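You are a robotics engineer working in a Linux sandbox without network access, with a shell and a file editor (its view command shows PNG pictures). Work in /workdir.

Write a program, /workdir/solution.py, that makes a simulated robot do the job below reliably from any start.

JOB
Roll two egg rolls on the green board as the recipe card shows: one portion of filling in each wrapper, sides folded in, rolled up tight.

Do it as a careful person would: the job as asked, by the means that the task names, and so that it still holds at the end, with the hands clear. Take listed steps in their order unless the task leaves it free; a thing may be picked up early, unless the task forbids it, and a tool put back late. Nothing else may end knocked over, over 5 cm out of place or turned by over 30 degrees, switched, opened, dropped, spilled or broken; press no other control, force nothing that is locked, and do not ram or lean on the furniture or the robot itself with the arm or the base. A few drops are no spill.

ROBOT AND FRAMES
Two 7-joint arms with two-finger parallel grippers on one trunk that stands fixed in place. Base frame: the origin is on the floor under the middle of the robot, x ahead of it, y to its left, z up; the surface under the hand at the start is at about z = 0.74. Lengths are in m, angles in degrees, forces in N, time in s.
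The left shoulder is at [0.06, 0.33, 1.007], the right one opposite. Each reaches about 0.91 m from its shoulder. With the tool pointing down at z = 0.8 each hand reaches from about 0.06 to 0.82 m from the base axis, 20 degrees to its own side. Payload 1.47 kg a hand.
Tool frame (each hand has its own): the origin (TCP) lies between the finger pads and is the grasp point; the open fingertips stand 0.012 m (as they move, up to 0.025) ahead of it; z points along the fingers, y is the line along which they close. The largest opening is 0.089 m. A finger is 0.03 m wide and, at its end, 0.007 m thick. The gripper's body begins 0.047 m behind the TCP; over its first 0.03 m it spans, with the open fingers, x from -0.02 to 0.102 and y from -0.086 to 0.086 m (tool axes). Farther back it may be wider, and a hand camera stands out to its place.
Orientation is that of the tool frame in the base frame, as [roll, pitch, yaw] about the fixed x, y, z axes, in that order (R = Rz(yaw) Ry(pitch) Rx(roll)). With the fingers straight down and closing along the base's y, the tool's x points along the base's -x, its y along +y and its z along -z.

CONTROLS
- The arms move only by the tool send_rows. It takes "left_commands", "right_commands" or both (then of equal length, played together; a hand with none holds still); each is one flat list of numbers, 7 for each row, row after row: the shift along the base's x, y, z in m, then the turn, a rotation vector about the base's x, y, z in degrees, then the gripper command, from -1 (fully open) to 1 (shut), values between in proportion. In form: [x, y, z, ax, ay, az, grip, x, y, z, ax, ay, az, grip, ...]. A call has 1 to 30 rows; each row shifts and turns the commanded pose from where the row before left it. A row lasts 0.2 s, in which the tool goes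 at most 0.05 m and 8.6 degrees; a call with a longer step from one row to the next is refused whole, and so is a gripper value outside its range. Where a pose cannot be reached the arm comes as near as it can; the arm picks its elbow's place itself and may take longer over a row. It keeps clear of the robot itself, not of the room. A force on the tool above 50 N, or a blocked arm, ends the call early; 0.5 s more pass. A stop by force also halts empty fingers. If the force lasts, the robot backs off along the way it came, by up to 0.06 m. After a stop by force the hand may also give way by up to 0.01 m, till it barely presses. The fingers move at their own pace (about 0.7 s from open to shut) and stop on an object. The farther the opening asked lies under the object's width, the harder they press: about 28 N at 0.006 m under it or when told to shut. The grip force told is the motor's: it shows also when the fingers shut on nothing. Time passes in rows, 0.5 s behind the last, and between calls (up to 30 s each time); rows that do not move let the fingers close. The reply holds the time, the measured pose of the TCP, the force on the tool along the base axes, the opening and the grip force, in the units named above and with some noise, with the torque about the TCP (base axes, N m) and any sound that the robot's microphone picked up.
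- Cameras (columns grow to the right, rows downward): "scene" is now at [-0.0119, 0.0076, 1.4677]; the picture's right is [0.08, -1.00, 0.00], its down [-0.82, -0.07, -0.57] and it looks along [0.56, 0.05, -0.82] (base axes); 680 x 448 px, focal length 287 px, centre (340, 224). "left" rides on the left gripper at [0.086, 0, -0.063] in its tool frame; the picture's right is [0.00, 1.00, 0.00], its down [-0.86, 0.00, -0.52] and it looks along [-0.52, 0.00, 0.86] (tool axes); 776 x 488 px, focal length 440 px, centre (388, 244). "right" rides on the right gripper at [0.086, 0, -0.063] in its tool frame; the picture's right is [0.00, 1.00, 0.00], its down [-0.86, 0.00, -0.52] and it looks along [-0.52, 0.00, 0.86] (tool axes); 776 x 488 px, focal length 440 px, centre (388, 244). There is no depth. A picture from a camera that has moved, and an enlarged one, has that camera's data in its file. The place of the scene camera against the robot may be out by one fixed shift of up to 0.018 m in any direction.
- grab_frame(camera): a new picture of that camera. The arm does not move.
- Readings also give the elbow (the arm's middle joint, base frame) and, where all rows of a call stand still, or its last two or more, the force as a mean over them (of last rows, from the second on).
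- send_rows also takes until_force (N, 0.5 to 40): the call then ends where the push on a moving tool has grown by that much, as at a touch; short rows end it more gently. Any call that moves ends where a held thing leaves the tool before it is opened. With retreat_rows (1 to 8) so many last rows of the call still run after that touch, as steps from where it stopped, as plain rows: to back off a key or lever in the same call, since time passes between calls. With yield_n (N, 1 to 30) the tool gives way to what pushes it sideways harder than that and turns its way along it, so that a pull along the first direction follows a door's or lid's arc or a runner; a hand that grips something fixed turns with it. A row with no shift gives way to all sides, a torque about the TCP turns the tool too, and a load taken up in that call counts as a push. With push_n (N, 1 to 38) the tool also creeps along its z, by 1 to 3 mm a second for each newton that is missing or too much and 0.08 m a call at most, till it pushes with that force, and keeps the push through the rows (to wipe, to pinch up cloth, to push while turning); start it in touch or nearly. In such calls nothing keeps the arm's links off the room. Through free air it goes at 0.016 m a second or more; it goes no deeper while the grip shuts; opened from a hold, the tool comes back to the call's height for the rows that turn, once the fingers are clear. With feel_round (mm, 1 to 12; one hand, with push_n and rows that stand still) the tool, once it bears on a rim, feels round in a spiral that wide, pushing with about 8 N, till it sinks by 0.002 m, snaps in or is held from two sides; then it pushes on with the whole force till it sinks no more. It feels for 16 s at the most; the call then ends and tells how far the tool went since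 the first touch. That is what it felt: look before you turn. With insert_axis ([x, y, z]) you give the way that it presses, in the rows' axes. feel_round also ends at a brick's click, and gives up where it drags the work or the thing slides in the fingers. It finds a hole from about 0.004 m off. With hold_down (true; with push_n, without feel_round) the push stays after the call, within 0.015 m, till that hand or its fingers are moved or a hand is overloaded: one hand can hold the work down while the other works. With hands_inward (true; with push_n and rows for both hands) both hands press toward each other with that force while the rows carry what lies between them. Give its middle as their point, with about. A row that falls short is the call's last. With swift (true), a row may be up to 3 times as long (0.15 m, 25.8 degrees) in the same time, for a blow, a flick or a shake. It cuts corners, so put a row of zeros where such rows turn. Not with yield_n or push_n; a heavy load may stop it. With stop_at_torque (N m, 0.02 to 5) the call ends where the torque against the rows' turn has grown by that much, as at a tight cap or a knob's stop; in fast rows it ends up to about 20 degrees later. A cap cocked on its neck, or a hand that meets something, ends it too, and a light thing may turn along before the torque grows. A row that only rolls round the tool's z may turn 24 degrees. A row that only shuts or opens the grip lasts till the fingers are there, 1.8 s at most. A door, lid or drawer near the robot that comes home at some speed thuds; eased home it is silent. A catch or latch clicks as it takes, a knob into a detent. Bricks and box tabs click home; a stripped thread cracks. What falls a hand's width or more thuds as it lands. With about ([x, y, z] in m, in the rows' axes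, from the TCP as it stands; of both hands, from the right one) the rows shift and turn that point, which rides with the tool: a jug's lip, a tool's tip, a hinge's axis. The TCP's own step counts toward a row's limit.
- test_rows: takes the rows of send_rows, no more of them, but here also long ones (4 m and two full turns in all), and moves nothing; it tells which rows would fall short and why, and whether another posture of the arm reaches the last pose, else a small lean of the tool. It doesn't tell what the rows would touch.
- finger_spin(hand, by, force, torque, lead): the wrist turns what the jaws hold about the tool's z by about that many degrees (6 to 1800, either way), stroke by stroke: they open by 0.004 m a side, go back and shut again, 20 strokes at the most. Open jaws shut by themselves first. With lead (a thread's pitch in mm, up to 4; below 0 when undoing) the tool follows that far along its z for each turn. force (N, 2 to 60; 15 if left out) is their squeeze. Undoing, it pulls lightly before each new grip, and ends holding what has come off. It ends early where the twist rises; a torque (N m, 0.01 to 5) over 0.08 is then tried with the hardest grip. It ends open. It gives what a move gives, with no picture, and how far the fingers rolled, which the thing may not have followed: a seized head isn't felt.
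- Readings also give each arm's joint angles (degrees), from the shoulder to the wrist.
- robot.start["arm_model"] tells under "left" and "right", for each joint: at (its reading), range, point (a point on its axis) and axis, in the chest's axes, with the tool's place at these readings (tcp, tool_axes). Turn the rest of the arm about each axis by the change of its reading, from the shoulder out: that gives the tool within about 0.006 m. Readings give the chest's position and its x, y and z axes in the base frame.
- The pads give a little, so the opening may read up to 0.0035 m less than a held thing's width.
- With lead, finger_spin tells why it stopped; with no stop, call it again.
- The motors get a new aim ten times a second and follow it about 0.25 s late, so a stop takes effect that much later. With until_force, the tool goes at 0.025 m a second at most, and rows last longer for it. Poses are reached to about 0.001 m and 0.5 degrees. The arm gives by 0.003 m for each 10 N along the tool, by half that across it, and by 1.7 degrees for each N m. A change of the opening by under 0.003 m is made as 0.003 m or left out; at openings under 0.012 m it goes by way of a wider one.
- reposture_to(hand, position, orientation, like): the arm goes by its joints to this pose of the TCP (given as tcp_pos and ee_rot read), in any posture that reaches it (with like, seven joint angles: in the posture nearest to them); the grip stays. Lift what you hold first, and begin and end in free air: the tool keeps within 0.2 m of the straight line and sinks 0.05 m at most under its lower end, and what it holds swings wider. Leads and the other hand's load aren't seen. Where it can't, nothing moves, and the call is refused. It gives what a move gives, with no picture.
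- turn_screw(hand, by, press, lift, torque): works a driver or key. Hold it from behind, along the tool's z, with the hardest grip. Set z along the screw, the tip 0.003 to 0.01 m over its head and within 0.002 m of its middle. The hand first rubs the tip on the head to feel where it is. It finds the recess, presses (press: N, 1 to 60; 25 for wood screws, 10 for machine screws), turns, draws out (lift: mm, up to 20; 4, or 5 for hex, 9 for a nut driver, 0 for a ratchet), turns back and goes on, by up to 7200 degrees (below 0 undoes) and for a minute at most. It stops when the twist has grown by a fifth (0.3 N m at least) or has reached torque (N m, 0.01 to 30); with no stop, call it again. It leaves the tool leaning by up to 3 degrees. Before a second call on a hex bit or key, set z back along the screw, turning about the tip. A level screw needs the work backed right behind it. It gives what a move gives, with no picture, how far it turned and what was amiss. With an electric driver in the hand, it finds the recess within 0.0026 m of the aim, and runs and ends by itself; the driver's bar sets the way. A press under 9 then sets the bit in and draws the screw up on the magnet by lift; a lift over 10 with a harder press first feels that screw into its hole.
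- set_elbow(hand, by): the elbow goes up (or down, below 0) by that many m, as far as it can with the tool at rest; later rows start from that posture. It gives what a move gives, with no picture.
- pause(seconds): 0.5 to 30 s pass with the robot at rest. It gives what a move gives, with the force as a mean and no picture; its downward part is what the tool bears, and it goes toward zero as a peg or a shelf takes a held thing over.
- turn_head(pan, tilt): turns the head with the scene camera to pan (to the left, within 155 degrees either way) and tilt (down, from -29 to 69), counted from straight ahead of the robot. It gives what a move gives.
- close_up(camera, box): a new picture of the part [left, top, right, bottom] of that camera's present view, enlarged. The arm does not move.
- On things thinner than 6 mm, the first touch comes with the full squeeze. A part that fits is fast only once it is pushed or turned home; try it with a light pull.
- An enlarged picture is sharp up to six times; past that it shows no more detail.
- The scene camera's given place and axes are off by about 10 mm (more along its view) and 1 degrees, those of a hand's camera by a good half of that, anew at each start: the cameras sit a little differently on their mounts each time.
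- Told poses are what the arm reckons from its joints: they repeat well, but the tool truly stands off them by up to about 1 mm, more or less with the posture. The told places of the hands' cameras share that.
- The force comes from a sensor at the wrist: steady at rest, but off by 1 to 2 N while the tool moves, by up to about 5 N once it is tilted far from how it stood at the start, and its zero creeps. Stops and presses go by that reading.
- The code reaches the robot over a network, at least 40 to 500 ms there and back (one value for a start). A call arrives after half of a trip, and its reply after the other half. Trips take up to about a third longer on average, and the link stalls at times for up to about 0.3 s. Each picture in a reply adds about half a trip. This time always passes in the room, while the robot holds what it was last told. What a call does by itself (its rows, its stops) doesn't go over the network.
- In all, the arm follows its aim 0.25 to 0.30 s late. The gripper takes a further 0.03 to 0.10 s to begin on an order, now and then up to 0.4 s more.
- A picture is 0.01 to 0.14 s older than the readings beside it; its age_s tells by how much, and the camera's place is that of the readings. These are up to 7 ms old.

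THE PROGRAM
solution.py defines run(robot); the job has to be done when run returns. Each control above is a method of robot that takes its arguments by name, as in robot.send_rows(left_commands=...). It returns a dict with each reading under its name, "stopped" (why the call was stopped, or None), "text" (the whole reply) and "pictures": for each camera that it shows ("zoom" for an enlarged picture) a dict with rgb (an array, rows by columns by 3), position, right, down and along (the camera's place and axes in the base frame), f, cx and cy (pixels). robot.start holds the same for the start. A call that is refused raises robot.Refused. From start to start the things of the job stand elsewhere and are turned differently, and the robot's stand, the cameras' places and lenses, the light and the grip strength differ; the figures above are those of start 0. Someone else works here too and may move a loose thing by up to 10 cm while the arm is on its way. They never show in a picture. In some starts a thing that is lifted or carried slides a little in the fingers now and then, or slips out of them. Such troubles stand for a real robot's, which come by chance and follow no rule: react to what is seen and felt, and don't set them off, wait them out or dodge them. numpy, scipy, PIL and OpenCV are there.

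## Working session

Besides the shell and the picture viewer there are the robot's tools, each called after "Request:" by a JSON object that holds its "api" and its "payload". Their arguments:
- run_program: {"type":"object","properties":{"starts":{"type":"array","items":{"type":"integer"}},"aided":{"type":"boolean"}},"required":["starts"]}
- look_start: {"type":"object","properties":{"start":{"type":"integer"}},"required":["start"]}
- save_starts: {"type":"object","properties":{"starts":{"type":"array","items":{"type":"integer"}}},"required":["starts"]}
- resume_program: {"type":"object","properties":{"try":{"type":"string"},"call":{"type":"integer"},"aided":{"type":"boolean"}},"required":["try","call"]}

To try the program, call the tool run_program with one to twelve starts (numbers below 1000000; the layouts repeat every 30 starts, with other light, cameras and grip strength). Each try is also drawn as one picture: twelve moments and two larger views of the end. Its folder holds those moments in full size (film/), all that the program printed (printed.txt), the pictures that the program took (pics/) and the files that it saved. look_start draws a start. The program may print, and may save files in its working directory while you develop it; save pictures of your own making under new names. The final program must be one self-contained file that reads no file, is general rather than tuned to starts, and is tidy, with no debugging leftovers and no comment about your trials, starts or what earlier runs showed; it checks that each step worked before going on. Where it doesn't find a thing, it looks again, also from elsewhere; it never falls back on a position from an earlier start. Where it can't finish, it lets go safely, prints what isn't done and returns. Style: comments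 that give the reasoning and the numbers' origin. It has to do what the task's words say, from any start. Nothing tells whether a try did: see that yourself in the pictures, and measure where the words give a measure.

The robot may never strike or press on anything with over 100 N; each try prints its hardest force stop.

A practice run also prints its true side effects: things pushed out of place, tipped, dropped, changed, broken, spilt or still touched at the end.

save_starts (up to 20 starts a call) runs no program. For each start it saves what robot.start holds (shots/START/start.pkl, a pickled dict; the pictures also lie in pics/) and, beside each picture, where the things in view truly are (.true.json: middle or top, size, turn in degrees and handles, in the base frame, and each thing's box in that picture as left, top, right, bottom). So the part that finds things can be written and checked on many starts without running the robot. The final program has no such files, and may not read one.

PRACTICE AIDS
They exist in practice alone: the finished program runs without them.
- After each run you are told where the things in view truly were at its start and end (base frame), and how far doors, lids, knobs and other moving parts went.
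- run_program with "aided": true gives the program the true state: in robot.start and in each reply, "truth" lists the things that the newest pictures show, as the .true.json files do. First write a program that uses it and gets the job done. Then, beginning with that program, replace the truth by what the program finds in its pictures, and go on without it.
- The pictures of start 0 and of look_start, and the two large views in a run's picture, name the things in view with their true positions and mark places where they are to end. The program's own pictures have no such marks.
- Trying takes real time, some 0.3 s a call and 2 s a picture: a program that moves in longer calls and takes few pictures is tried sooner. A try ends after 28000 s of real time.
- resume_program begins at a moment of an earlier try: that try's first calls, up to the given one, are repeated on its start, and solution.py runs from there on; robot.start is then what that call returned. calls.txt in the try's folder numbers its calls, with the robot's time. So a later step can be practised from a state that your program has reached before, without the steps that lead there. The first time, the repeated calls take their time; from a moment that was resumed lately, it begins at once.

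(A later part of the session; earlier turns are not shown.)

```bash
cd /workdir/dev2; ls; wc -l main.py; sed -n 1,420p main.py
```

```text
an.py
crop.py
devlayer.py
ed.py
ends.py
k1.py
k2.py
k3.py
main.py
main_v1.py
main_v2.py
main_v3.py
mk.sh
side.py
states.py
states_gen.py
t1.py
t2.py
t3.py
t4.py
t5.py
undef.py
v.sh
x_a.py
x_b.py
x_c.py
x_g.py
x_grip.py
x_k.py
x_r.py
x_t.py
927 main.py
"""Roll two egg rolls on the green board."""
import itertools

import cv2
import numpy as np
from scipy.optimize import least_squares
from scipy.spatial.transform import Rotation

UP = np.array([0.0, 0.0, 1.0])

TABLE_Z = 0.74
BOARD_HALF = np.array([0.14, 0.265])
BOARD_THICK = 0.012
SHEET = 0.215
SHEET_THICK = 0.002
SHEET_PITCH = 0.25
FILLING = np.array([0.095, 0.029, 0.023])
FRONT_GAP = 0.027
ROLL_RADIUS = 0.019

WIDEST = 0.0888
FINGER_HALF = 0.015
CAMERA_IN_TOOL = np.array([0.086, 0.0, -0.063])
REACH = 0.68
NEAREST_X = 0.29
WRIST_BEHIND = 0.24
PARKED_POSTURE = [0, -45, -30, 140, -20, 80, -20]
FLAT_POSTURE = [67, 10, 5, 145, -95, 70, 150]


class GiveUp(Exception):
    """A step failed and there is no safe way to go on with it."""


# ---------------------------------------------------------------- geometry

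def attitude(angles):
    """Tool orientation for (yaw, pitch, roll); all zero is fingers down, camera ahead."""
    return Rotation.from_euler('ZYX', angles, degrees=True).as_matrix() @ np.diag([1.0, -1.0, -1.0])


def tip_ahead(opening):
    """How far the fingertips stand ahead of the TCP: they swing on links 0.055 m long."""
    sideways = 0.0355 - (WIDEST - opening) / 2
    return np.sqrt(0.055 ** 2 - sideways ** 2) - 0.030


def tcp_for(point, angles, opening, offset=0.0):
    """TCP that puts the middle of the fingertips (or a point offset along tool x) at point."""
    return point - attitude(angles) @ [offset, 0.0, tip_ahead(opening)]


def nearest_turn(angle, to, period):
    return to + (angle - to + period / 2) % period - period / 2


class Frame:
    """A place and a heading: u runs the way of rolling, v to its left."""

    def __init__(self, origin, yaw):
        self.origin, self.yaw = np.array(origin, float), float(yaw)
        self.u = np.array([np.cos(np.radians(yaw)), np.sin(np.radians(yaw)), 0.0])
        self.v = np.cross(UP, self.u)

    def at(self, u=0.0, v=0.0, z=0.0):
        return self.origin + np.multiply.outer(u, self.u) + np.multiply.outer(v, self.v) + z * UP

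    def local(self, points):
        return (points - self.origin) @ np.stack([self.u, self.v], 1)

    def moved(self, u=0.0, v=0.0, turn=0.0, z=0.0):
        return Frame(self.at(u, v, z), self.yaw + turn)


# ---------------------------------------------------------------- seeing

class View:
    """A picture with its camera; mount is the camera's shift and turn off its told pose."""

    def __init__(self, picture, mount=np.zeros(6)):
        self.picture = picture
        told = np.array([picture['right'], picture['down'], picture['along']]).T
        self.eye = np.array(picture['position']) + told @ mount[:3]
        self.axes = told @ Rotation.from_rotvec(mount[3:]).as_matrix()
        self.focal, self.centre = picture['f'], np.array([picture['cx'], picture['cy']]) - 0.5

    def pixels(self, points):
        local = (points - self.eye) @ self.axes
        return self.centre + self.focal * local[..., :2] / np.maximum(local[..., 2:], 1e-3)

    def ground(self, pixels, z):
        rays = np.c_[(pixels - self.centre) / self.focal, np.ones(len(pixels))] @ self.axes.T
        return self.eye + rays * (z - self.eye[2]) / rays[:, 2:]


class Plan:
    """A view redrawn from above on the level of a frame, in cells of 1 mm."""

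    def __init__(self, view, frame, half):
        self.view, self.frame, self.half = view, frame, np.array(half)
        u, v = np.meshgrid(*[np.arange(-h, h, 0.001) for h in half], indexing='ij')
        pixels = view.pixels(frame.at(u, v)).astype(np.float32)
        rgb = cv2.remap(np.array(view.picture['rgb'], np.float32), pixels, None, cv2.INTER_LINEAR)
        red, green, blue = np.log(cv2.GaussianBlur(rgb, (0, 0), 0.8) + 4).transpose(2, 0, 1)
        # Colour ratios hold in light and shade. ln(R/G) is -0.5 on the board, 0.1 on a wrapper.
        self.board = (red - green < -0.2) & (green - blue > -0.15)
        # The fingers are nearly black, as is all outside the picture.
        self.lit = green > np.log(48)
        # Pink: red over green, less the yellowness that wrapper and wood have too.
        self.pink = red - green - 0.6 * (green - blue)

    def metres(self, cells):
        return np.asarray(cells) * 0.001 - self.half

    def rectangle(self, mask):
        """Frame (u along the short side, heading ahead) and sides of the least box round mask."""
        corners = self.metres(cv2.boxPoints(cv2.minAreaRect(np.argwhere(mask).astype(np.float32))))
        sides = sorted([corners[1] - corners[0], corners[2] - corners[1]], key=np.linalg.norm)
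        turn = nearest_turn(np.degrees(np.arctan2(sides[0][1], sides[0][0])), 0, 180)
        return self.frame.moved(*corners.mean(0), turn), np.linalg.norm(sides, axis=1)

    def dough(self):
        """Mask of the piece of wrapper, flat or folded, that lies nearest the plan's middle."""
        inside = cv2.fillConvexPoly(np.zeros(self.board.shape, np.uint8), hull(self.board), 1) > 0
        pieces = blobs(morph(inside & self.lit & ~self.board, cv2.MORPH_OPEN, 5), 3000)
        middle = self.half * 1000
        return min(pieces, key=lambda m: np.linalg.norm(np.argwhere(m).mean(0) - middle), default=None)

    def pink_mask(self):
        """Cells that are pinker than what lies around them (a filling: by 0.1 to 0.3)."""
        smooth = cv2.GaussianBlur(np.where(self.lit, np.maximum(self.pink, -0.05), 0), (0, 0), 1.5)
        levels = np.clip((smooth + 0.1) * 500, 0, 255).astype(np.uint8)
        excess = (levels.astype(float) - cv2.medianBlur(levels, 91)) / 500
        return morph((excess > 0.07) & self.lit, cv2.MORPH_CLOSE, 11), excess

    def fillings(self):
        """Frames of all fillings in view, v along their length."""
        mask, excess = self.pink_mask()
        found = []
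        for blob in blobs(morph(mask, cv2.MORPH_OPEN, 5), 1000):
            frame, (width, length) = self.rectangle(blob)
            if 0.018 < width < 0.045 and 0.075 < length < 0.115 and np.percentile(excess[blob], 85) > 0.12:
                found.append(frame)
        return found


def morph(mask, operation, size):
    disc = cv2.getStructuringElement(cv2.MORPH_ELLIPSE, (size, size))
    return cv2.morphologyEx(mask.astype(np.uint8), operation, disc) > 0


def blobs(mask, least):
    """The connected parts of mask that have at least so many cells, largest first."""
    _, labels, stats, _ = cv2.connectedComponentsWithStats(mask.astype(np.uint8))
    areas = stats[1:, cv2.CC_STAT_AREA]
    return [labels == i + 1 for i in np.argsort(-areas) if areas[i] >= least]


def hull(mask):
    parts = blobs(mask, 400)
    cells = np.argwhere(np.any(parts, axis=0))[:, ::-1] if parts else np.zeros((1, 2))
    return cv2.convexHull(cells.astype(np.int32))


def sheet_outline(view, guess):
    """First fit of a flat wrapper near guess, and the pixels where it borders on the board."""
    plan = Plan(view, guess.moved(z=SHEET_THICK / 2), (0.2, 0.2))
    sheet = plan.dough()
    if sheet is None or not 0.8 < sheet.sum() * 1e-6 / SHEET ** 2 < 1.15:
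        return None
    frame, _ = plan.rectangle(sheet)
    border = (sheet & morph(plan.board, cv2.MORPH_DILATE, 3)) | (plan.board & morph(sheet, cv2.MORPH_DILATE, 3))
    pixels = view.pixels(plan.frame.at(*plan.metres(np.argwhere(border)[::4]).T))
    return Frame(frame.at(z=-SHEET_THICK / 2), nearest_turn(frame.yaw, guess.yaw, 90)), pixels


def fit_square(pictures, outlines, start, mount, free_mount):
    """Fit the wrapper's square to its outline in some pictures, and the camera's mount if free.

    Returns the frame, the mount and the typical miss in m.
    """
    spread = np.array([0.005] * 3 + [0.01] * 3)   # a hand camera sits off by 5 mm and 0.5 degrees

    def unpack(x):
        return start.moved(x[0], x[1], 100 * x[2]), x[3:] if free_mount else mount

    def misses(x):
        frame, camera = unpack(x)
        points = [View(picture, camera).ground(pixels, frame.origin[2] + SHEET_THICK / 2)
                  for picture, pixels in zip(pictures, outlines)]
        return np.abs(frame.local(np.vstack(points))).max(1) - SHEET / 2

    def costs(x):
        # Neighbouring pixels err alike, so all together count as 60 readings good to 1 mm. Far
        # misses count less.
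        off = misses(x) / 0.001
        return np.r_[off / (1 + off ** 2) ** 0.25 * np.sqrt(60 / len(off)), unpack(x)[1] / spread]

    best = least_squares(costs, np.zeros(9 if free_mount else 3), x_scale=0.01).x
    return (*unpack(best), np.percentile(np.abs(misses(best)), 75))


def on_sheet(sheet, filling):
    return np.abs(sheet.local(filling.origin)).max() < SHEET / 2 + 0.02


def slope(x, y):
    """Median slope over all pairs, which ears and notches in an outline do not sway."""
    i, j = np.triu_indices(len(x), 1)
    return np.median((y[j] - y[i]) / (x[j] - x[i]))


class Packet:
    """A folded or part-rolled wrapper as seen from above.

    frame: at the middle of its near end, heading along it. length: from there to the far edge.
    sides: v of its right and left outline beside the filling.
    """

    def __init__(self, view, guess, length):
        self.frame = None
        for _ in range(3):
            # The outline that counts is that of the roll, at about the filling's middle height.
            plan = Plan(view, guess.moved(u=length / 2, z=0.015), (0.2, 0.16))
            mask = plan.dough()
            if mask is None:
                return
            u, v = plan.metres(np.argwhere(mask)).T
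            near = np.percentile(u, 0.5)
            head = v[u < near + 0.05]
            middle = (head.min() + head.max()) / 2
            columns = np.flatnonzero(np.abs(plan.metres(np.c_[np.zeros(mask.shape[1]), np.arange(mask.shape[1])])[:, 1] - middle) < 0.035)[::2]
            columns = columns[mask[:, columns].any(0)]
            if len(columns) < 20:
                return
            first = mask[:, columns].argmax(0)
            last = len(mask) - 1 - mask[::-1, columns].argmax(0)
            rows = np.arange(int(np.median(first)) + 10, int(np.median(last)) - 10, 2)
            turn = -slope(columns, first)
            if len(rows) > 80:
                centres = np.array([np.flatnonzero(mask[row]).mean() for row in rows])
                turn = slope(rows, centres)
            near, far = plan.metres(np.c_[[np.median(first), np.median(last)], [0, 0]])[:, 0]
            # The far edge lies on the board, so it is sighted down to that level.
            edge = view.ground(view.pixels(plan.frame.at(far, middle))[None], guess.origin[2] + 0.004)[0]
            guess = plan.frame.moved(near, middle, np.degrees(np.arctan(turn)), z=-0.015)
            length = guess.local(edge)[0]
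        self.frame, self.length = guess, length
        self.width = head.max() - head.min()
        self.tail_off = np.mean(v[u > far - 0.02]) - middle
        pink, _ = plan.pink_mask()
        spots = blobs(pink & mask, 100)
        self.pink = self.frame.local(plan.frame.at(*plan.metres(np.argwhere(spots[0])).T)) if spots else None

    def corners(self):
        return [self.frame.at(u, v) for u in (0, self.length) for v in (-self.width / 2, self.width / 2)]


# ---------------------------------------------------------------- moving

class Hand:
    """One arm with its camera."""

    def __init__(self, robot, side):
        self.robot, self.side, self.reading = robot, side, robot.start
        self.sign = 1 if side == 'left' else -1
        self.shoulder = np.array(robot.start['chest position']) + robot.start['arm_model'][side]['point'][0]
        # The last joint is at mid range at yaw 0, which the left hand nears from below and the
        # right from above.
        self.angles = np.array([nearest_turn(self.read('ee_rot')[2], -180 * self.sign, 360), 0.0, 0.0])
        self.opening = WIDEST
        self.mount = None
        self.parked = self.flat = False

    def read(self, name):
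        return np.array(self.reading[f'{self.side}_{name}'])

    @property
    def pos(self):
        return self.read('tcp_pos')

    @property
    def rot(self):
        return Rotation.from_euler('xyz', self.read('ee_rot'), degrees=True).as_matrix()

    @property
    def tip(self):
        return self.pos + self.rot[:, 2] * tip_ahead(self.read('width'))

    def reaches(self, point):
        return 0.2 < np.linalg.norm((point - self.shoulder)[:2]) < REACH

    def send(self, steps, **options):
        """Play steps (shift, turn, opening); returns why they were stopped, or None."""
        self.parked = False
        rows = [[*shift, *turn, np.clip(1 - 2 * opening / WIDEST, -1, 1)] for shift, turn, opening in steps]
        self.opening = steps[-1][2]
        for first in range(0, len(rows), 30):
            commands = np.ravel(rows[first:first + 30]).tolist()
            self.reading = self.robot.send_rows(**{f'{self.side}_commands': commands}, **options)
            if self.reading['stopped']:
                return self.reading['stopped']
        return None

    def steps_through(self, poses, start=None):
        """Steps through poses (TCP, angles, opening), from start or else the present pose."""
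        steps = []
        pos, rot = (self.pos, self.rot) if start is None else (start[0], attitude(start[1]))
        for target, angles, opening in poses:
            turn = Rotation.from_matrix(attitude(angles) @ rot.T).as_rotvec(degrees=True)
            steps.append((target - pos, turn, opening))
            pos, rot = target, attitude(angles)
        return steps

    def follow(self, route):
        """Go along the legs (TCP, angles, opening, metres a row) that route() gives; a stop asks it anew."""
        for _ in range(5):
            turned = Rotation.from_matrix(self.rot @ attitude((0, 0, 0))).as_euler('ZYX', degrees=True)
            turned[0] = nearest_turn(turned[0], self.angles[0], 360)
            self.angles = turned
            poses = [(self.pos, turned, self.opening)]
            for *end, step in route():
                start = poses[-1]
                count = int(max(np.linalg.norm(end[0] - start[0]) / step, np.linalg.norm(end[1] - start[1]) / 7.5,
                                abs(end[2] - start[2]) / 0.015)) + 1
                # Each leg begins with a row at rest, which keeps the lagging arm from cutting corners.
                poses += [tuple(a + (b - a) * t for a, b in zip(start, end))
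                          for t in np.linspace(0, 1, count + 1)[len(poses) == 1:]]
            stopped = self.send(self.steps_through(poses[1:]))
            target, angles, _ = poses[-1]
            self.angles = min((pose[1] for pose in poses), key=self.turn_to)
            # Coming off something soft also reads as the loss of a held thing.
            if stopped and 'left the tool' not in stopped:
                raise GiveUp(f'the {self.side} arm met something: {stopped}')
            if not stopped and np.linalg.norm(target - self.pos) < 0.004 and self.turn_to(angles) < 3:
                self.angles = angles
                return
        raise GiveUp(f'the {self.side} arm does not reach {np.round(target, 3)}')

    def turn_to(self, angles):
        return np.degrees(Rotation.from_matrix(attitude(angles) @ self.rot.T).magnitude())

    def move(self, target=None, angles=None, opening=None, step=0.04):
        """Go straight to a pose; what is left out stays as it is."""
        leg = (self.pos if target is None else target, np.array(self.angles if angles is None else angles, float),
               self.opening if opening is None else opening, step)
        self.follow(lambda: [leg])

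    def grip(self, *openings):
        """Stand still and go through these openings, one a row."""
        self.send([(np.zeros(3), np.zeros(3), opening) for opening in openings])

    def touch(self, depth, force, step=0.002):
        """Sink by depth at the most, till the push grows by force; tells whether it did."""
        floor = self.pos[2] - depth
        for _ in range(3):
            depth = self.pos[2] - floor
            count = max(int(np.ceil(depth / step)), 1)
            stopped = self.send([(-UP * depth / count, np.zeros(3), self.opening)] * count, until_force=force)
            if not stopped or 'left the tool' not in stopped:
                break
        return stopped is not None

    def press(self, force, shift=np.zeros(3), turn=0.0, rows=3, opening=None):
        """Shift and turn (about the vertical) in so many rows while pushing straight down."""
        openings = np.linspace(self.opening, self.opening if opening is None else opening, rows + 1)[1:]
        self.push_through([(shift / rows, UP * turn / rows, width) for width in openings], force)
        self.angles = self.angles + [turn, 0, 0]

    def push_through(self, steps, force):
        while steps:
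            stopped = self.send(steps[:30], push_n=float(force), insert_axis=[0, 0, -1])
            if stopped and 'left the tool' not in stopped:
                raise GiveUp(f'the {self.side} arm met something: {stopped}')
            steps = steps[int(stopped.split('row ')[1].split()[0]) if stopped else 30:]

    def travel(self, target, angles, opening=WIDEST, safe_z=0.85):
        """Up, across and down, so that the fingers clear all that lies on the table."""
        angles = np.array(angles, float)
        if (angles[1] < -45) != self.flat:
            self.change_posture()

        def route():
            legs = []
            if np.linalg.norm((target - self.pos)[:2]) > 0.004 or self.turn_to(angles) > 3:
                if self.pos[2] < safe_z - 0.005:
                    legs.append((np.r_[self.pos[:2], safe_z], self.angles, self.opening, 0.03))
                legs.append((np.r_[target[:2], max(target[2], safe_z)], angles, opening, 0.04))
            return legs + [(target, angles, opening, 0.02)]

        self.follow(route)

    def change_posture(self):
        """Go from fingers down to fingers ahead or back, in the free room in front of the robot."""
        porch, ahead = np.array([0.35, 0.0, TABLE_Z + 0.21]), np.array([0.0, -72.0, 0.0])
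        self.travel(porch, ahead if self.flat else (0, 0, 0), safe_z=TABLE_Z + 0.15)
        if self.flat:
            self.move(porch, (0, 0, 0))
        else:
            # Left to itself the arm would hang its wrist into the table or swing its elbow back
            # into the camera's mast. This posture has both on top, and rows keep them there.
            if not self.reposture(porch, ahead, FLAT_POSTURE):
                self.move(porch, ahead)
        self.flat = not self.flat

    def reposture(self, target, angles, joints):
        """Go by the joints to a pose, in the posture nearest to joints; tells whether it could."""
        orientation = Rotation.from_matrix(attitude(angles)).as_euler('xyz', degrees=True)
        try:
            self.reading = self.robot.reposture_to(hand=self.side, position=target.tolist(),
                                                   orientation=orientation.tolist(), like=joints)
        except self.robot.Refused:
            return False
        self.angles = np.array(angles, float)
        return True

    def park(self):
        if not self.parked:
            place = np.array([0.27, 0.53 * self.sign, TABLE_Z + 0.28])
            try:
```

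```bash
cd /workdir/dev2; sed -n 420,930p main.py
```

```text
            try:
                self.travel(place, (0, 0, 0), safe_z=TABLE_Z + 0.17)
            except GiveUp:
                if not self.reposture(place, (0, 0, 0), PARKED_POSTURE):
                    raise
            self.parked, self.flat = True, False

    def look(self, eye=None, angles=None):
        """A view from here, or with the camera at eye."""
        if eye is not None:
            self.travel(eye - attitude(angles) @ CAMERA_IN_TOOL, angles)
        picture = self.robot.grab_frame(camera=self.side)['pictures'][self.side]
        return View(picture, np.zeros(6) if self.mount is None else self.mount)


# ---------------------------------------------------------------- the job

class Cook:
    def __init__(self, robot):
        self.robot = robot
        self.hands = [Hand(robot, 'left'), Hand(robot, 'right')]
        self.board = None
        self.sheets = []
        self.z = TABLE_Z + BOARD_THICK
        self.felt = False
        self.leads = []
        self.searches = itertools.cycle([(self.overview, 0), (self.survey, -0.02), (self.survey, 0.1),
                                         (self.overview, 1), (self.overview, 2), (self.overview, 3)])
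        self.placed = {}
        self.taken, self.latest = [], None

    def use(self, hand):
        for other in self.hands:
            if other is not hand:
                other.park()
        return hand

    def nearest_hand(self, point):
        return min(self.hands, key=lambda hand: np.linalg.norm(point - hand.shoulder))

    def overview(self, aim):
        """Plan of the table from the head, turned one of four ways (0: as it stands)."""
        for hand in self.hands:
            hand.park()
        if aim:
            self.robot.turn_head(pan=(0, -25, 25)[aim - 1], tilt=52)
        view = View(self.robot.grab_frame(camera='scene')['pictures']['scene'])
        return Plan(view, Frame([0.52, 0.05, self.z], 0), (0.42, 0.65))

    def survey(self, ahead):
        """Plan, from the right hand, of the table beyond the board's right end, where the dish is."""
        spot = self.board.moved(ahead, -0.4)
        return Plan(self.look_flat(self.use(self.hands[1]), spot), spot, (0.25, 0.3))

    def find_board(self):
        for plan in map(self.overview, range(4)):
            for green in blobs(plan.board, 20000)[:1]:
                board, size = plan.rectangle(green)
                inside = cv2.fillConvexPoly(np.zeros(green.shape, np.uint8), hull(green), 1) > 0
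                sheets = blobs(morph(inside & ~green, cv2.MORPH_OPEN, 15), 30000)
                if np.abs(size - 2 * BOARD_HALF).max() < 0.04 and len(sheets) == 2:
                    frames = [plan.rectangle(sheet)[0] for sheet in sheets]
                    frames = [Frame(f.origin, nearest_turn(f.yaw, board.yaw, 90)) for f in frames]
                    self.board = board
                    self.sheets = sorted(frames, key=lambda f: board.local(f.origin)[1])
                    self.leads = self.free_fillings(plan, board.origin)
                    return
        raise GiveUp('the green board with two wrappers is not in sight')

    def feel_level(self, hand, frame):
        angles = (frame.yaw, 0, 0)
        hand.travel(tcp_for(frame.at(u=-0.05, z=0.03), angles, 0.04), angles, 0.04)
        if not hand.touch(0.05, 2, step=0.001):
            raise GiveUp('no board under the wrapper')
        self.z = hand.tip[2] - SHEET_THICK
        for place in [self.board] + self.sheets:
            place.origin[2] = self.z
        self.felt = True

    def look_flat(self, hand, frame, yaw=None):
        yaw = frame.yaw if yaw is None else yaw
        return hand.look(Frame(frame.origin, yaw).at(u=0.06, z=0.3), (yaw, -15, 0))

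    def calibrate(self, hand, index):
        """Find how the hand's camera sits, from three views of one wrapper."""
        self.use(hand)
        if not self.felt:
            self.feel_level(hand, self.sheets[index])
        for _ in range(3):
            guess = self.sheets[index]
            way = guess.origin - hand.shoulder
            bearing = np.degrees(np.arctan2(way[1], way[0]))
            views = [self.look_flat(hand, guess, bearing + turn) for turn in (-75, 0, 75)]
            found = [sheet_outline(view, guess) for view in views]
            if all(found):
                frame, mount, miss = fit_square([view.picture for view in views], [f[1] for f in found],
                                                found[1][0], None, True)
                if miss < 0.0012:
                    hand.mount = mount
                    self.note('calibrated', hand=hand, frame=frame, miss=miss)
                    self.sheets[index] = frame
                    return
            self.find_board()
        raise GiveUp(f'the {hand.side} camera does not make out a wrapper')

    def measure_sheet(self, hand, index):
        """Look at a flat wrapper; returns the view."""
        self.use(hand)
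        for _ in range(3):
            view = self.look_flat(hand, self.sheets[index])
            found = sheet_outline(view, self.sheets[index])
            if found:
                frame, _, miss = fit_square([view.picture], [found[1]], found[0], hand.mount, False)
                if miss < 0.002:
                    self.sheets[index] = frame
                    self.note('sheet', frame=frame, miss=miss)
                    return view
            self.find_board()
        raise GiveUp('a wrapper does not lie flat and in sight')

    def note(self, what, **things):
        pass

    # -- step 1

    def filling_level(self, point):
        """Height of what a filling lies on: a wrapper, or the dish's floor, 5 mm over the table."""
        on_board = (np.abs(self.board.local(point)) < BOARD_HALF).all()
        return self.z + SHEET_THICK if on_board else self.z - BOARD_THICK + 0.005

    def free_fillings(self, plan, near):
        """The fillings in a plan that are not yet in place and are in reach, the nearest first."""
        found = [f for f in plan.fillings()
                 if all(np.linalg.norm((f.origin - other.origin)[:2]) > 0.05 for other in self.placed.values())
                 and any(hand.reaches(f.origin) for hand in self.hands)]
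        return sorted(found, key=lambda f: np.linalg.norm(f.origin - near))

    def next_lead(self):
        """A place where a filling was seen. With none left, the head and the right hand search in turn."""
        for _ in range(7):
            if self.leads:
                return self.leads.pop(0)
            search, where = next(self.searches)
            self.leads = self.free_fillings(search(where), self.board.origin)
        raise GiveUp('no filling in sight')

    def grip_angles(self, hand, frame):
        return (nearest_turn(frame.yaw + 90, -60 * hand.sign, 180), 0, 0)

    def hover(self, hand, filling):
        """Go over the filling nearest to this one's place; returns it as seen from there, or None."""
        self.use(hand)
        for _ in range(3):
            level = self.filling_level(filling.origin)
            above = np.r_[filling.origin[:2], level + 0.11]
            hand.travel(above, self.grip_angles(hand, filling))
            middle = Frame(np.r_[above[:2], level + FILLING[2] / 2], filling.yaw)
            found = self.free_fillings(Plan(hand.look(), middle, (0.16, 0.16)), middle.origin)
            if not found:
                break
            filling = found[0]
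            self.note('filling', frame=filling)
            if np.linalg.norm(filling.origin - middle.origin) < 0.03:
                return filling
            if not hand.reaches(filling.origin):
                self.leads.insert(0, filling)
                break
        return None

    def grasp(self, hand, filling):
        """Take the filling across its middle; tells whether the fingers feel it."""
        level, angles = self.filling_level(filling.origin), self.grip_angles(hand, filling)
        hand.move(tcp_for(filling.at(z=0.025), angles, 0.048), angles, 0.048)

        def sink(force):
            hand.touch(hand.tip[2] - level - 0.004, force)
            return hand.tip[2] < level + 0.012

        if sink(1.5):
            # The jaws can squeeze with 20 N as they close, and a filling is soft. So they only centre
            # it, take their last step above it, and slide down over its round sides, which grips
            # with 2 N. The narrower openings are for a filling that stands on edge.
            hand.grip(0.038, 0.034, 0.0302)
            for opening in (0.0248, 0.0225, 0.02):
                hand.move(hand.pos + (level + 0.032 - hand.tip[2]) * UP, step=0.006)
                hand.grip(0.0302, *[opening] * 5)
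                if not sink(5):
                    break
                self.note('grip', hand=hand)
                if hand.read('grasp_force') > 0.9:
                    return True
                hand.grip(0.0302)
        hand.grip(0.045)
        return False

    def carry(self, hand, filling, goal):
        """Take the filling to goal. It goes low, so that a slip does no harm; the next look shows one."""
        if self.grasp(hand, filling):
            over_floor = hand.tip[2] - self.filling_level(hand.tip)
            angles = np.array(self.grip_angles(hand, goal))
            down = tcp_for(goal.at(z=SHEET_THICK + over_floor + 0.0005), angles, hand.opening)
            high = down[2] + 0.032
            hand.follow(lambda: [(np.r_[hand.pos[:2], high], hand.angles, hand.opening, 0.015),
                                 (np.r_[down[:2], high], angles, hand.opening, 0.025)])
            hand.touch(hand.pos[2] - down[2], 2.5)
            hand.grip(0.032, 0.038, 0.045)
        hand.move(hand.pos + 0.06 * UP, step=0.02)

    def fill(self, index):
        """See to it that one filling lies across the wrapper near its front; returns the last view."""
        self.placed.pop(index, None)
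        for _ in range(12):
            viewer = self.nearest_hand(self.sheets[index].origin)
            view = self.measure_sheet(viewer, index)
            sheet = self.sheets[index]
            goal = sheet.moved(u=self.front_gap(index) - SHEET / 2)
            plan = Plan(view, sheet.moved(z=SHEET_THICK + FILLING[2] / 2), (0.2, 0.2))
            lying = [f for f in self.free_fillings(plan, goal.origin) if on_sheet(sheet, f)]
            if lying:
                off, skew = goal.local(lying[0].origin), nearest_turn(lying[0].yaw - goal.yaw, 0, 180)
                self.note('placed', frame=lying[0], off=off, skew=skew)
                if abs(off[0]) < 0.003 and abs(off[1]) < 0.004 and abs(skew) < 3:
                    self.placed[index] = lying[0]
                    self.leads = [f for f in self.leads if not on_sheet(sheet, f)]
                    return view
            self.leads = lying + [f for f in self.leads if not on_sheet(sheet, f)]
            self.fetch(goal, viewer)
        raise GiveUp('the filling would not stay in its place')

    def fetch(self, goal, viewer):
        """Follow the leads to a filling and carry it to goal, by way of the other wrapper if need be."""
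        for _ in range(8):
            lead = self.next_lead()
            hand = min((hand for hand in self.hands if hand.reaches(lead.origin)),
                       key=lambda hand: (not hand.reaches(goal.origin), hand is not viewer))
            filling = self.hover(hand, lead)
            if filling is None:
                continue
            # Should the carry fail, the filling is most likely still here.
            self.leads.insert(0, filling)
            if hand.reaches(goal.origin):
                self.carry(hand, filling, goal)
                return
            if self.placed:
                break
            # Only the other hand reaches the goal: set the filling down where both do.
            relay = goal.moved(v=hand.sign * SHEET_PITCH)
            self.carry(hand, filling, relay)
            self.leads.insert(0, relay)
        raise GiveUp('no filling can be brought to the wrapper')

    def front_gap(self, index):
        return FRONT_GAP

    # -- step 2

    def pinch_and_fold(self, hand, edge, side):
        """Fold in the side (1 left, -1 right) whose edge is at the frame's origin."""
        out = side * edge.v
        inside, opening, tilt = 0.022, 0.034, 2
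        angles = np.array([edge.yaw, 0, -side * tilt])
        hand.travel(tcp_for(edge.at(v=side * (opening / 2 - inside), z=0.008), angles, opening), angles, opening)
        hand.touch(0.012, 2)
        hand.press(4, rows=2)
        hand.press(4, -out * (opening - 0.008) / 2, rows=4, opening=0.008)
        hand.press(4, rows=1, opening=0.0)
        self.note('pinch', hand=hand)
        if hand.read('width') > 0.0015:
            start = hand.tip
            across = SHEET / 2 - 0.02 + (start - edge.origin) @ out
            arc = []
            for k in np.arange(1, 11) / 10:
                sweep = 0.8 * np.pi * k
                tip = start - out * across * (1 - np.cos(sweep)) / (1 - np.cos(0.8 * np.pi)) + UP * 0.035 * np.sin(sweep)
                leaning = angles + [0, 0, side * 25 * k]
                arc.append((tcp_for(tip, leaning, 0.01), leaning, 0.0))
            hand.send(hand.steps_through(arc))
            hand.angles = arc[-1][1]
        hand.grip(0.016, 0.016)
        hand.move(hand.pos - 0.04 * hand.rot[:, 2], step=0.014)

    def open_edge(self, view, sheet, side):
        """Frame of the wrapper as its side's edge now lies, or None if that side is folded."""
        plan = Plan(view, sheet.moved(z=SHEET_THICK), (0.2, 0.2))
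        mask = plan.dough()
        if mask is None:
            raise GiveUp('the wrapper is out of sight')
        u, v = plan.metres(np.argwhere(mask)).T
        stations = np.arange(-0.07, 0.071, 0.01)
        edge = np.array([side * np.max(side * v[np.abs(u - a) < 0.003], initial=0) for a in stations])
        self.note('edge', side=side, edge=edge[::2].round(3))
        if np.median(side * edge) < 0.085:
            return None
        turn = slope(stations, edge)
        strip = side * (v - np.median(edge)) > -0.03
        ahead = (u[strip].min() + u[strip].max()) / 2
        return sheet.moved(ahead, np.median(edge) - side * SHEET / 2, np.degrees(np.arctan(turn)))

    def fold_sides(self, index):
        view = self.fill(index)
        sheet = self.sheets[index]
        hand = self.nearest_hand(sheet.origin)
        along = sheet.local(self.placed[index].origin)[0]
        for side in (-1, 1):
            for attempt in range(4):
                found = self.open_edge(view, sheet, side)
                if found is None:
                    break
                if attempt == 3:
                    raise GiveUp('a side would not stay folded in')
                sheet = found
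                self.pinch_and_fold(hand, sheet.moved(along + 0.04, side * SHEET / 2), side)
                view = self.look_flat(hand, sheet)
        packet = self.packet_in(view, sheet.moved(u=-SHEET / 2), SHEET)
        # The flaps stand up over the filling and blur the near end; the far edge is sharp.
        packet.frame, packet.length = packet.frame.moved(u=packet.length - SHEET), SHEET
        for u in (0.185, 0.143, 0.1):
            self.press_tail(hand, packet.frame.moved(u, packet.tail_off * u / SHEET), 0.085, 8)
        return packet

    def press_tail(self, hand, spot, opening, force):
        """Set both fingertips on the flat part of a packet. Leaning the hand adds to its reach."""
        excess = np.linalg.norm((spot.origin - hand.shoulder)[:2]) - REACH
        angles = (spot.yaw, -np.clip(excess / 0.003, 0, 30), 0)
        hand.travel(tcp_for(spot.at(z=0.018), angles, opening), angles, opening, safe_z=self.z + 0.085)
        hand.touch(0.02, 2.5)
        hand.press(force)

    def packet_in(self, view, guess, length):
        packet = Packet(view, guess, length)
        if packet.frame is None:
            raise GiveUp('the wrapper is out of sight')
        self.note('packet', packet=packet)
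        if packet.length > SHEET + 0.03 or abs(packet.frame.yaw - self.board.yaw) > 55:
            raise GiveUp('the wrapper is out of shape')
        self.latest = packet
        return packet

    # -- steps 3 and 4

    def look_packet(self, hand, packet):
        """Measure the packet from over its near end, again if it is not where it was thought to be."""
        for _ in range(4):
            guess = packet.frame
            view = hand.look(guess.at(u=0.015, z=0.25), (guess.yaw, -50, 0))
            packet = self.packet_in(view, guess, packet.length)
            u, v = guess.local(packet.frame.origin)
            if -0.018 < u < 0.05 and abs(v) < 0.03:
                return packet
        raise GiveUp('the wrapper is out of sight')

    def drag(self, packet, goal):
        """Slide the packet by its tail till its frame is goal."""
        frame = packet.frame
        hold = min(0.1, packet.length - 0.012, max(0.125 - self.board.local(frame.origin)[0], 0.06))
        hand = self.use(self.nearest_hand((frame.at(hold) + goal.at(hold)) / 2))
        self.press_tail(hand, frame.moved(u=hold), 0.07, 3)
        shift, turn = goal.at(hold) - frame.at(hold), goal.yaw - frame.yaw
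        hand.press(3, shift, turn, rows=int(max(np.linalg.norm(shift) / 0.006, abs(turn) / 1.5)) + 1)
        hand.move(hand.pos + 0.03 * UP, step=0.008)
        packet.frame = goal

    def strain(self, hand, frame, length):
        """By how far (m) the wrist would leave its free room in rolling a packet up from frame."""
        wrist = frame.at(np.linspace(0, length + 0.04, 4) - WRIST_BEHIND)
        own, other = [np.linalg.norm((wrist - h.shoulder)[:, :2], axis=1) for h in self.hands[::hand.sign]]
        # The wrist's joints have most room with the hand pointing outward of the arm's line.
        inward = hand.sign * frame.local(hand.shoulder)[1]
        return max(0.28 - own.min(), own.max() - 0.61, 0.22 - other.min(), 0.2 - inward,
                   3 * (NEAREST_X - frame.origin[0]), 0)

    def lane(self, packet, room):
        """The hand to roll with, and the nearest place between room (board v) where it can."""
        frame, length = packet.frame, packet.length
        present = min(self.board.local(frame.at(length))[0], 0.08)
        choices = []
        for far, v, turn in itertools.product((present, 0.095, 0.11, 0.12), np.arange(*room, 0.01), range(-30, 31, 3)):
            end = self.board.moved(far, v, turn)
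            goal = end.moved(u=-length)
            beside = room[0] - 0.005 < self.board.local(goal.origin)[1] < room[1]
            if beside and all(abs(goal.local(corner)[1]) > 0.1 for corner in self.taken):
                way = np.linalg.norm(goal.origin - frame.origin) + np.linalg.norm(end.origin - frame.at(length))
                cost = way + 0.003 * abs(turn) + 10 * max(far - 0.08, 0)
                choices += [(cost + 20 * self.strain(hand, goal, length), hand, goal) for hand in self.hands]
        if not choices:
            raise GiveUp('there is no room on the board to roll it')
        return min(choices, key=lambda choice: choice[0])[1:]

    def stroke(self, hand, core, top, lead, advance, noses, force, opening=0.065, pace=0.005, part=4):
        """Roll the packet, whose middle is at core, on by advance under the fingers' sides.

        Returns how far it was rolled, and how far it may have slid on the board meanwhile.
        """
        def pose(rolled):
            nose = np.radians(np.interp(rolled, [0, advance], noses))
            angles = np.array([core.yaw, np.degrees(nose) - 90, 0])
            turned = np.arcsin(lead / ROLL_RADIUS) + rolled / ROLL_RADIUS
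            contact = min(turned, nose)
            unwound = ROLL_RADIUS * (turned - contact)
            tip = core.at(rolled + ROLL_RADIUS * np.sin(contact) + unwound * np.cos(nose), 0,
                          top + ROLL_RADIUS * (np.cos(contact) - 1) - unwound * np.sin(nose))
            return tcp_for(tip, angles, opening, -FINGER_HALF), angles, opening

        poses = [pose(rolled) for rolled in np.linspace(0, advance, int(advance / pace) + 2)]
        steps = hand.steps_through(poses[1:], poses[0])
        angles = poses[0][1]
        hand.travel(tcp_for(core.at(lead, 0, 0.068), angles, WIDEST, -FINGER_HALF), angles, safe_z=self.z + 0.085)
        hand.grip(WIDEST, WIDEST, WIDEST)
        free = hand.read('contact_force')
        self.note('free', hand=hand)

        def height():
            return (hand.tip - FINGER_HALF * hand.rot[:, 0])[2] - self.z

        hand.move(poses[0][0], opening=opening, step=0.006)
        hand.touch(height() - 0.016, 2.5)
        if height() > 0.02:
            hand.press(force + free[2], rows=4)
        done, sliding = 0, False
        while done < len(steps):
            push = hand.read('contact_force') - free
            self.note('stroke', hand=hand, frame=core, height=height())
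            sliding = done > 0 and -push @ core.u > 0.38 * max(push[2], 5)
            stuck = core.local(poses[done][0])[0] - core.local(hand.pos)[0] > 0.012
            if height() < (0.01 if done else 0.02) or sliding or stuck:
                self.note('abort', done=done, sliding=sliding)
                break
            hand.push_through(steps[done:done + part], force + free[2])
            done += part
        else:
            self.note('stroke', hand=hand, frame=core, height=height())
        hand.angles = poses[min(done, len(steps))][1]
        hand.move(hand.pos + 0.016 * UP, step=0.002)
        return advance * min(done / len(steps), 1), 0.015 * sliding

    def line_up(self, packet, room):
        """Slide the packet to where a hand can roll it; returns that hand and the packet."""
        hand, goal = self.lane(packet, room)
        self.note('lane', hand=hand, frame=goal, length=packet.length)
        self.drag(packet, goal)
        return hand, self.look_packet(self.use(hand), packet)

    def roll_up(self, packet, room):
        hand, packet = self.line_up(packet, room)
        bias, seam = 0.0, packet.length
        for _ in range(9):
            far = self.board.local(packet.frame.at(packet.length))[0]
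            if seam > 0.07 and (far > (0.13 if seam > 0.185 else 0.105) or self.strain(hand, packet.frame, packet.length) > 0.07):
                hand, packet = self.line_up(packet, room)
                seam = packet.length
            edge = packet.frame.at(seam)
            rolled, slid = self.next_stroke(hand, packet, seam, bias)
            packet.frame, packet.length = packet.frame.moved(u=rolled / 2), packet.length - rolled / 2
            packet = self.look_packet(hand, packet)
            before, seam = seam, packet.frame.local(edge)[0] + slid
            if packet.length > 0.072 or seam > packet.length - 0.012:
                seam = packet.length
            self.note('seam', seam=round(seam, 3))
            if seam < packet.length / 2 + 0.014:
                return
            if before - seam > 0.025:
                bias = 0.0
            else:
                # Fingers set too far back shove the roll at once; too far ahead, they lose it later.
                bias = np.clip(bias + (0.007 if rolled < 0.03 else -0.004), -0.006, 0.014)
        raise GiveUp('the roll would not close')

    def next_stroke(self, hand, packet, seam, bias):
        core = 0.029 if packet.length > 0.125 else 0.025
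        if packet.pink is not None and len(packet.pink) > 400:
            core = np.percentile(packet.pink[:, 0], 95) - 0.012
        frame = packet.frame.moved(u=core + bias)
        if packet.length > 0.185:
            return self.stroke(hand, frame, 0.036, -0.001, 0.059, self.p['flip'], 12, pace=self.p['pace'], part=int(0.02 / self.p['pace']))
        noses = self.p['second'] if packet.length > 0.125 else (10, 14)
        return self.stroke(hand, frame, 0.048, 0, min(0.069, seam - core + 0.004), noses, 12)

    def work(self):
        self.find_board()
        self.calibrate(self.hands[0], 1)
        self.calibrate(self.hands[1], 0)
        self.board = Frame((self.sheets[0].origin + self.sheets[1].origin) / 2, self.sheets[0].yaw)
        self.fill(1)
        # The farther left the board lies, the more the first roll has to make way for the second.
        first = np.clip(-0.04 - self.board.origin[1], -0.165, -0.115)
        for index, room in enumerate([(-0.18, first), (-0.18, 0.185)]):
            try:
                self.roll_up(self.fold_sides(index), room)
            except GiveUp as trouble:
                print(f'Not done: the {("right", "left")[index]} roll: {trouble}')
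            if self.latest:
                self.taken = self.latest.corners()

    def clear(self):
        for hand in self.hands:
            try:
                hand.park()
            except GiveUp as trouble:
                print(f'Not done: moving clear: {trouble}')


def run(robot):
    cook = Cook(robot)
    try:
        cook.work()
    except GiveUp as trouble:
        print(f'Not done: {trouble}')
    cook.clear()
```

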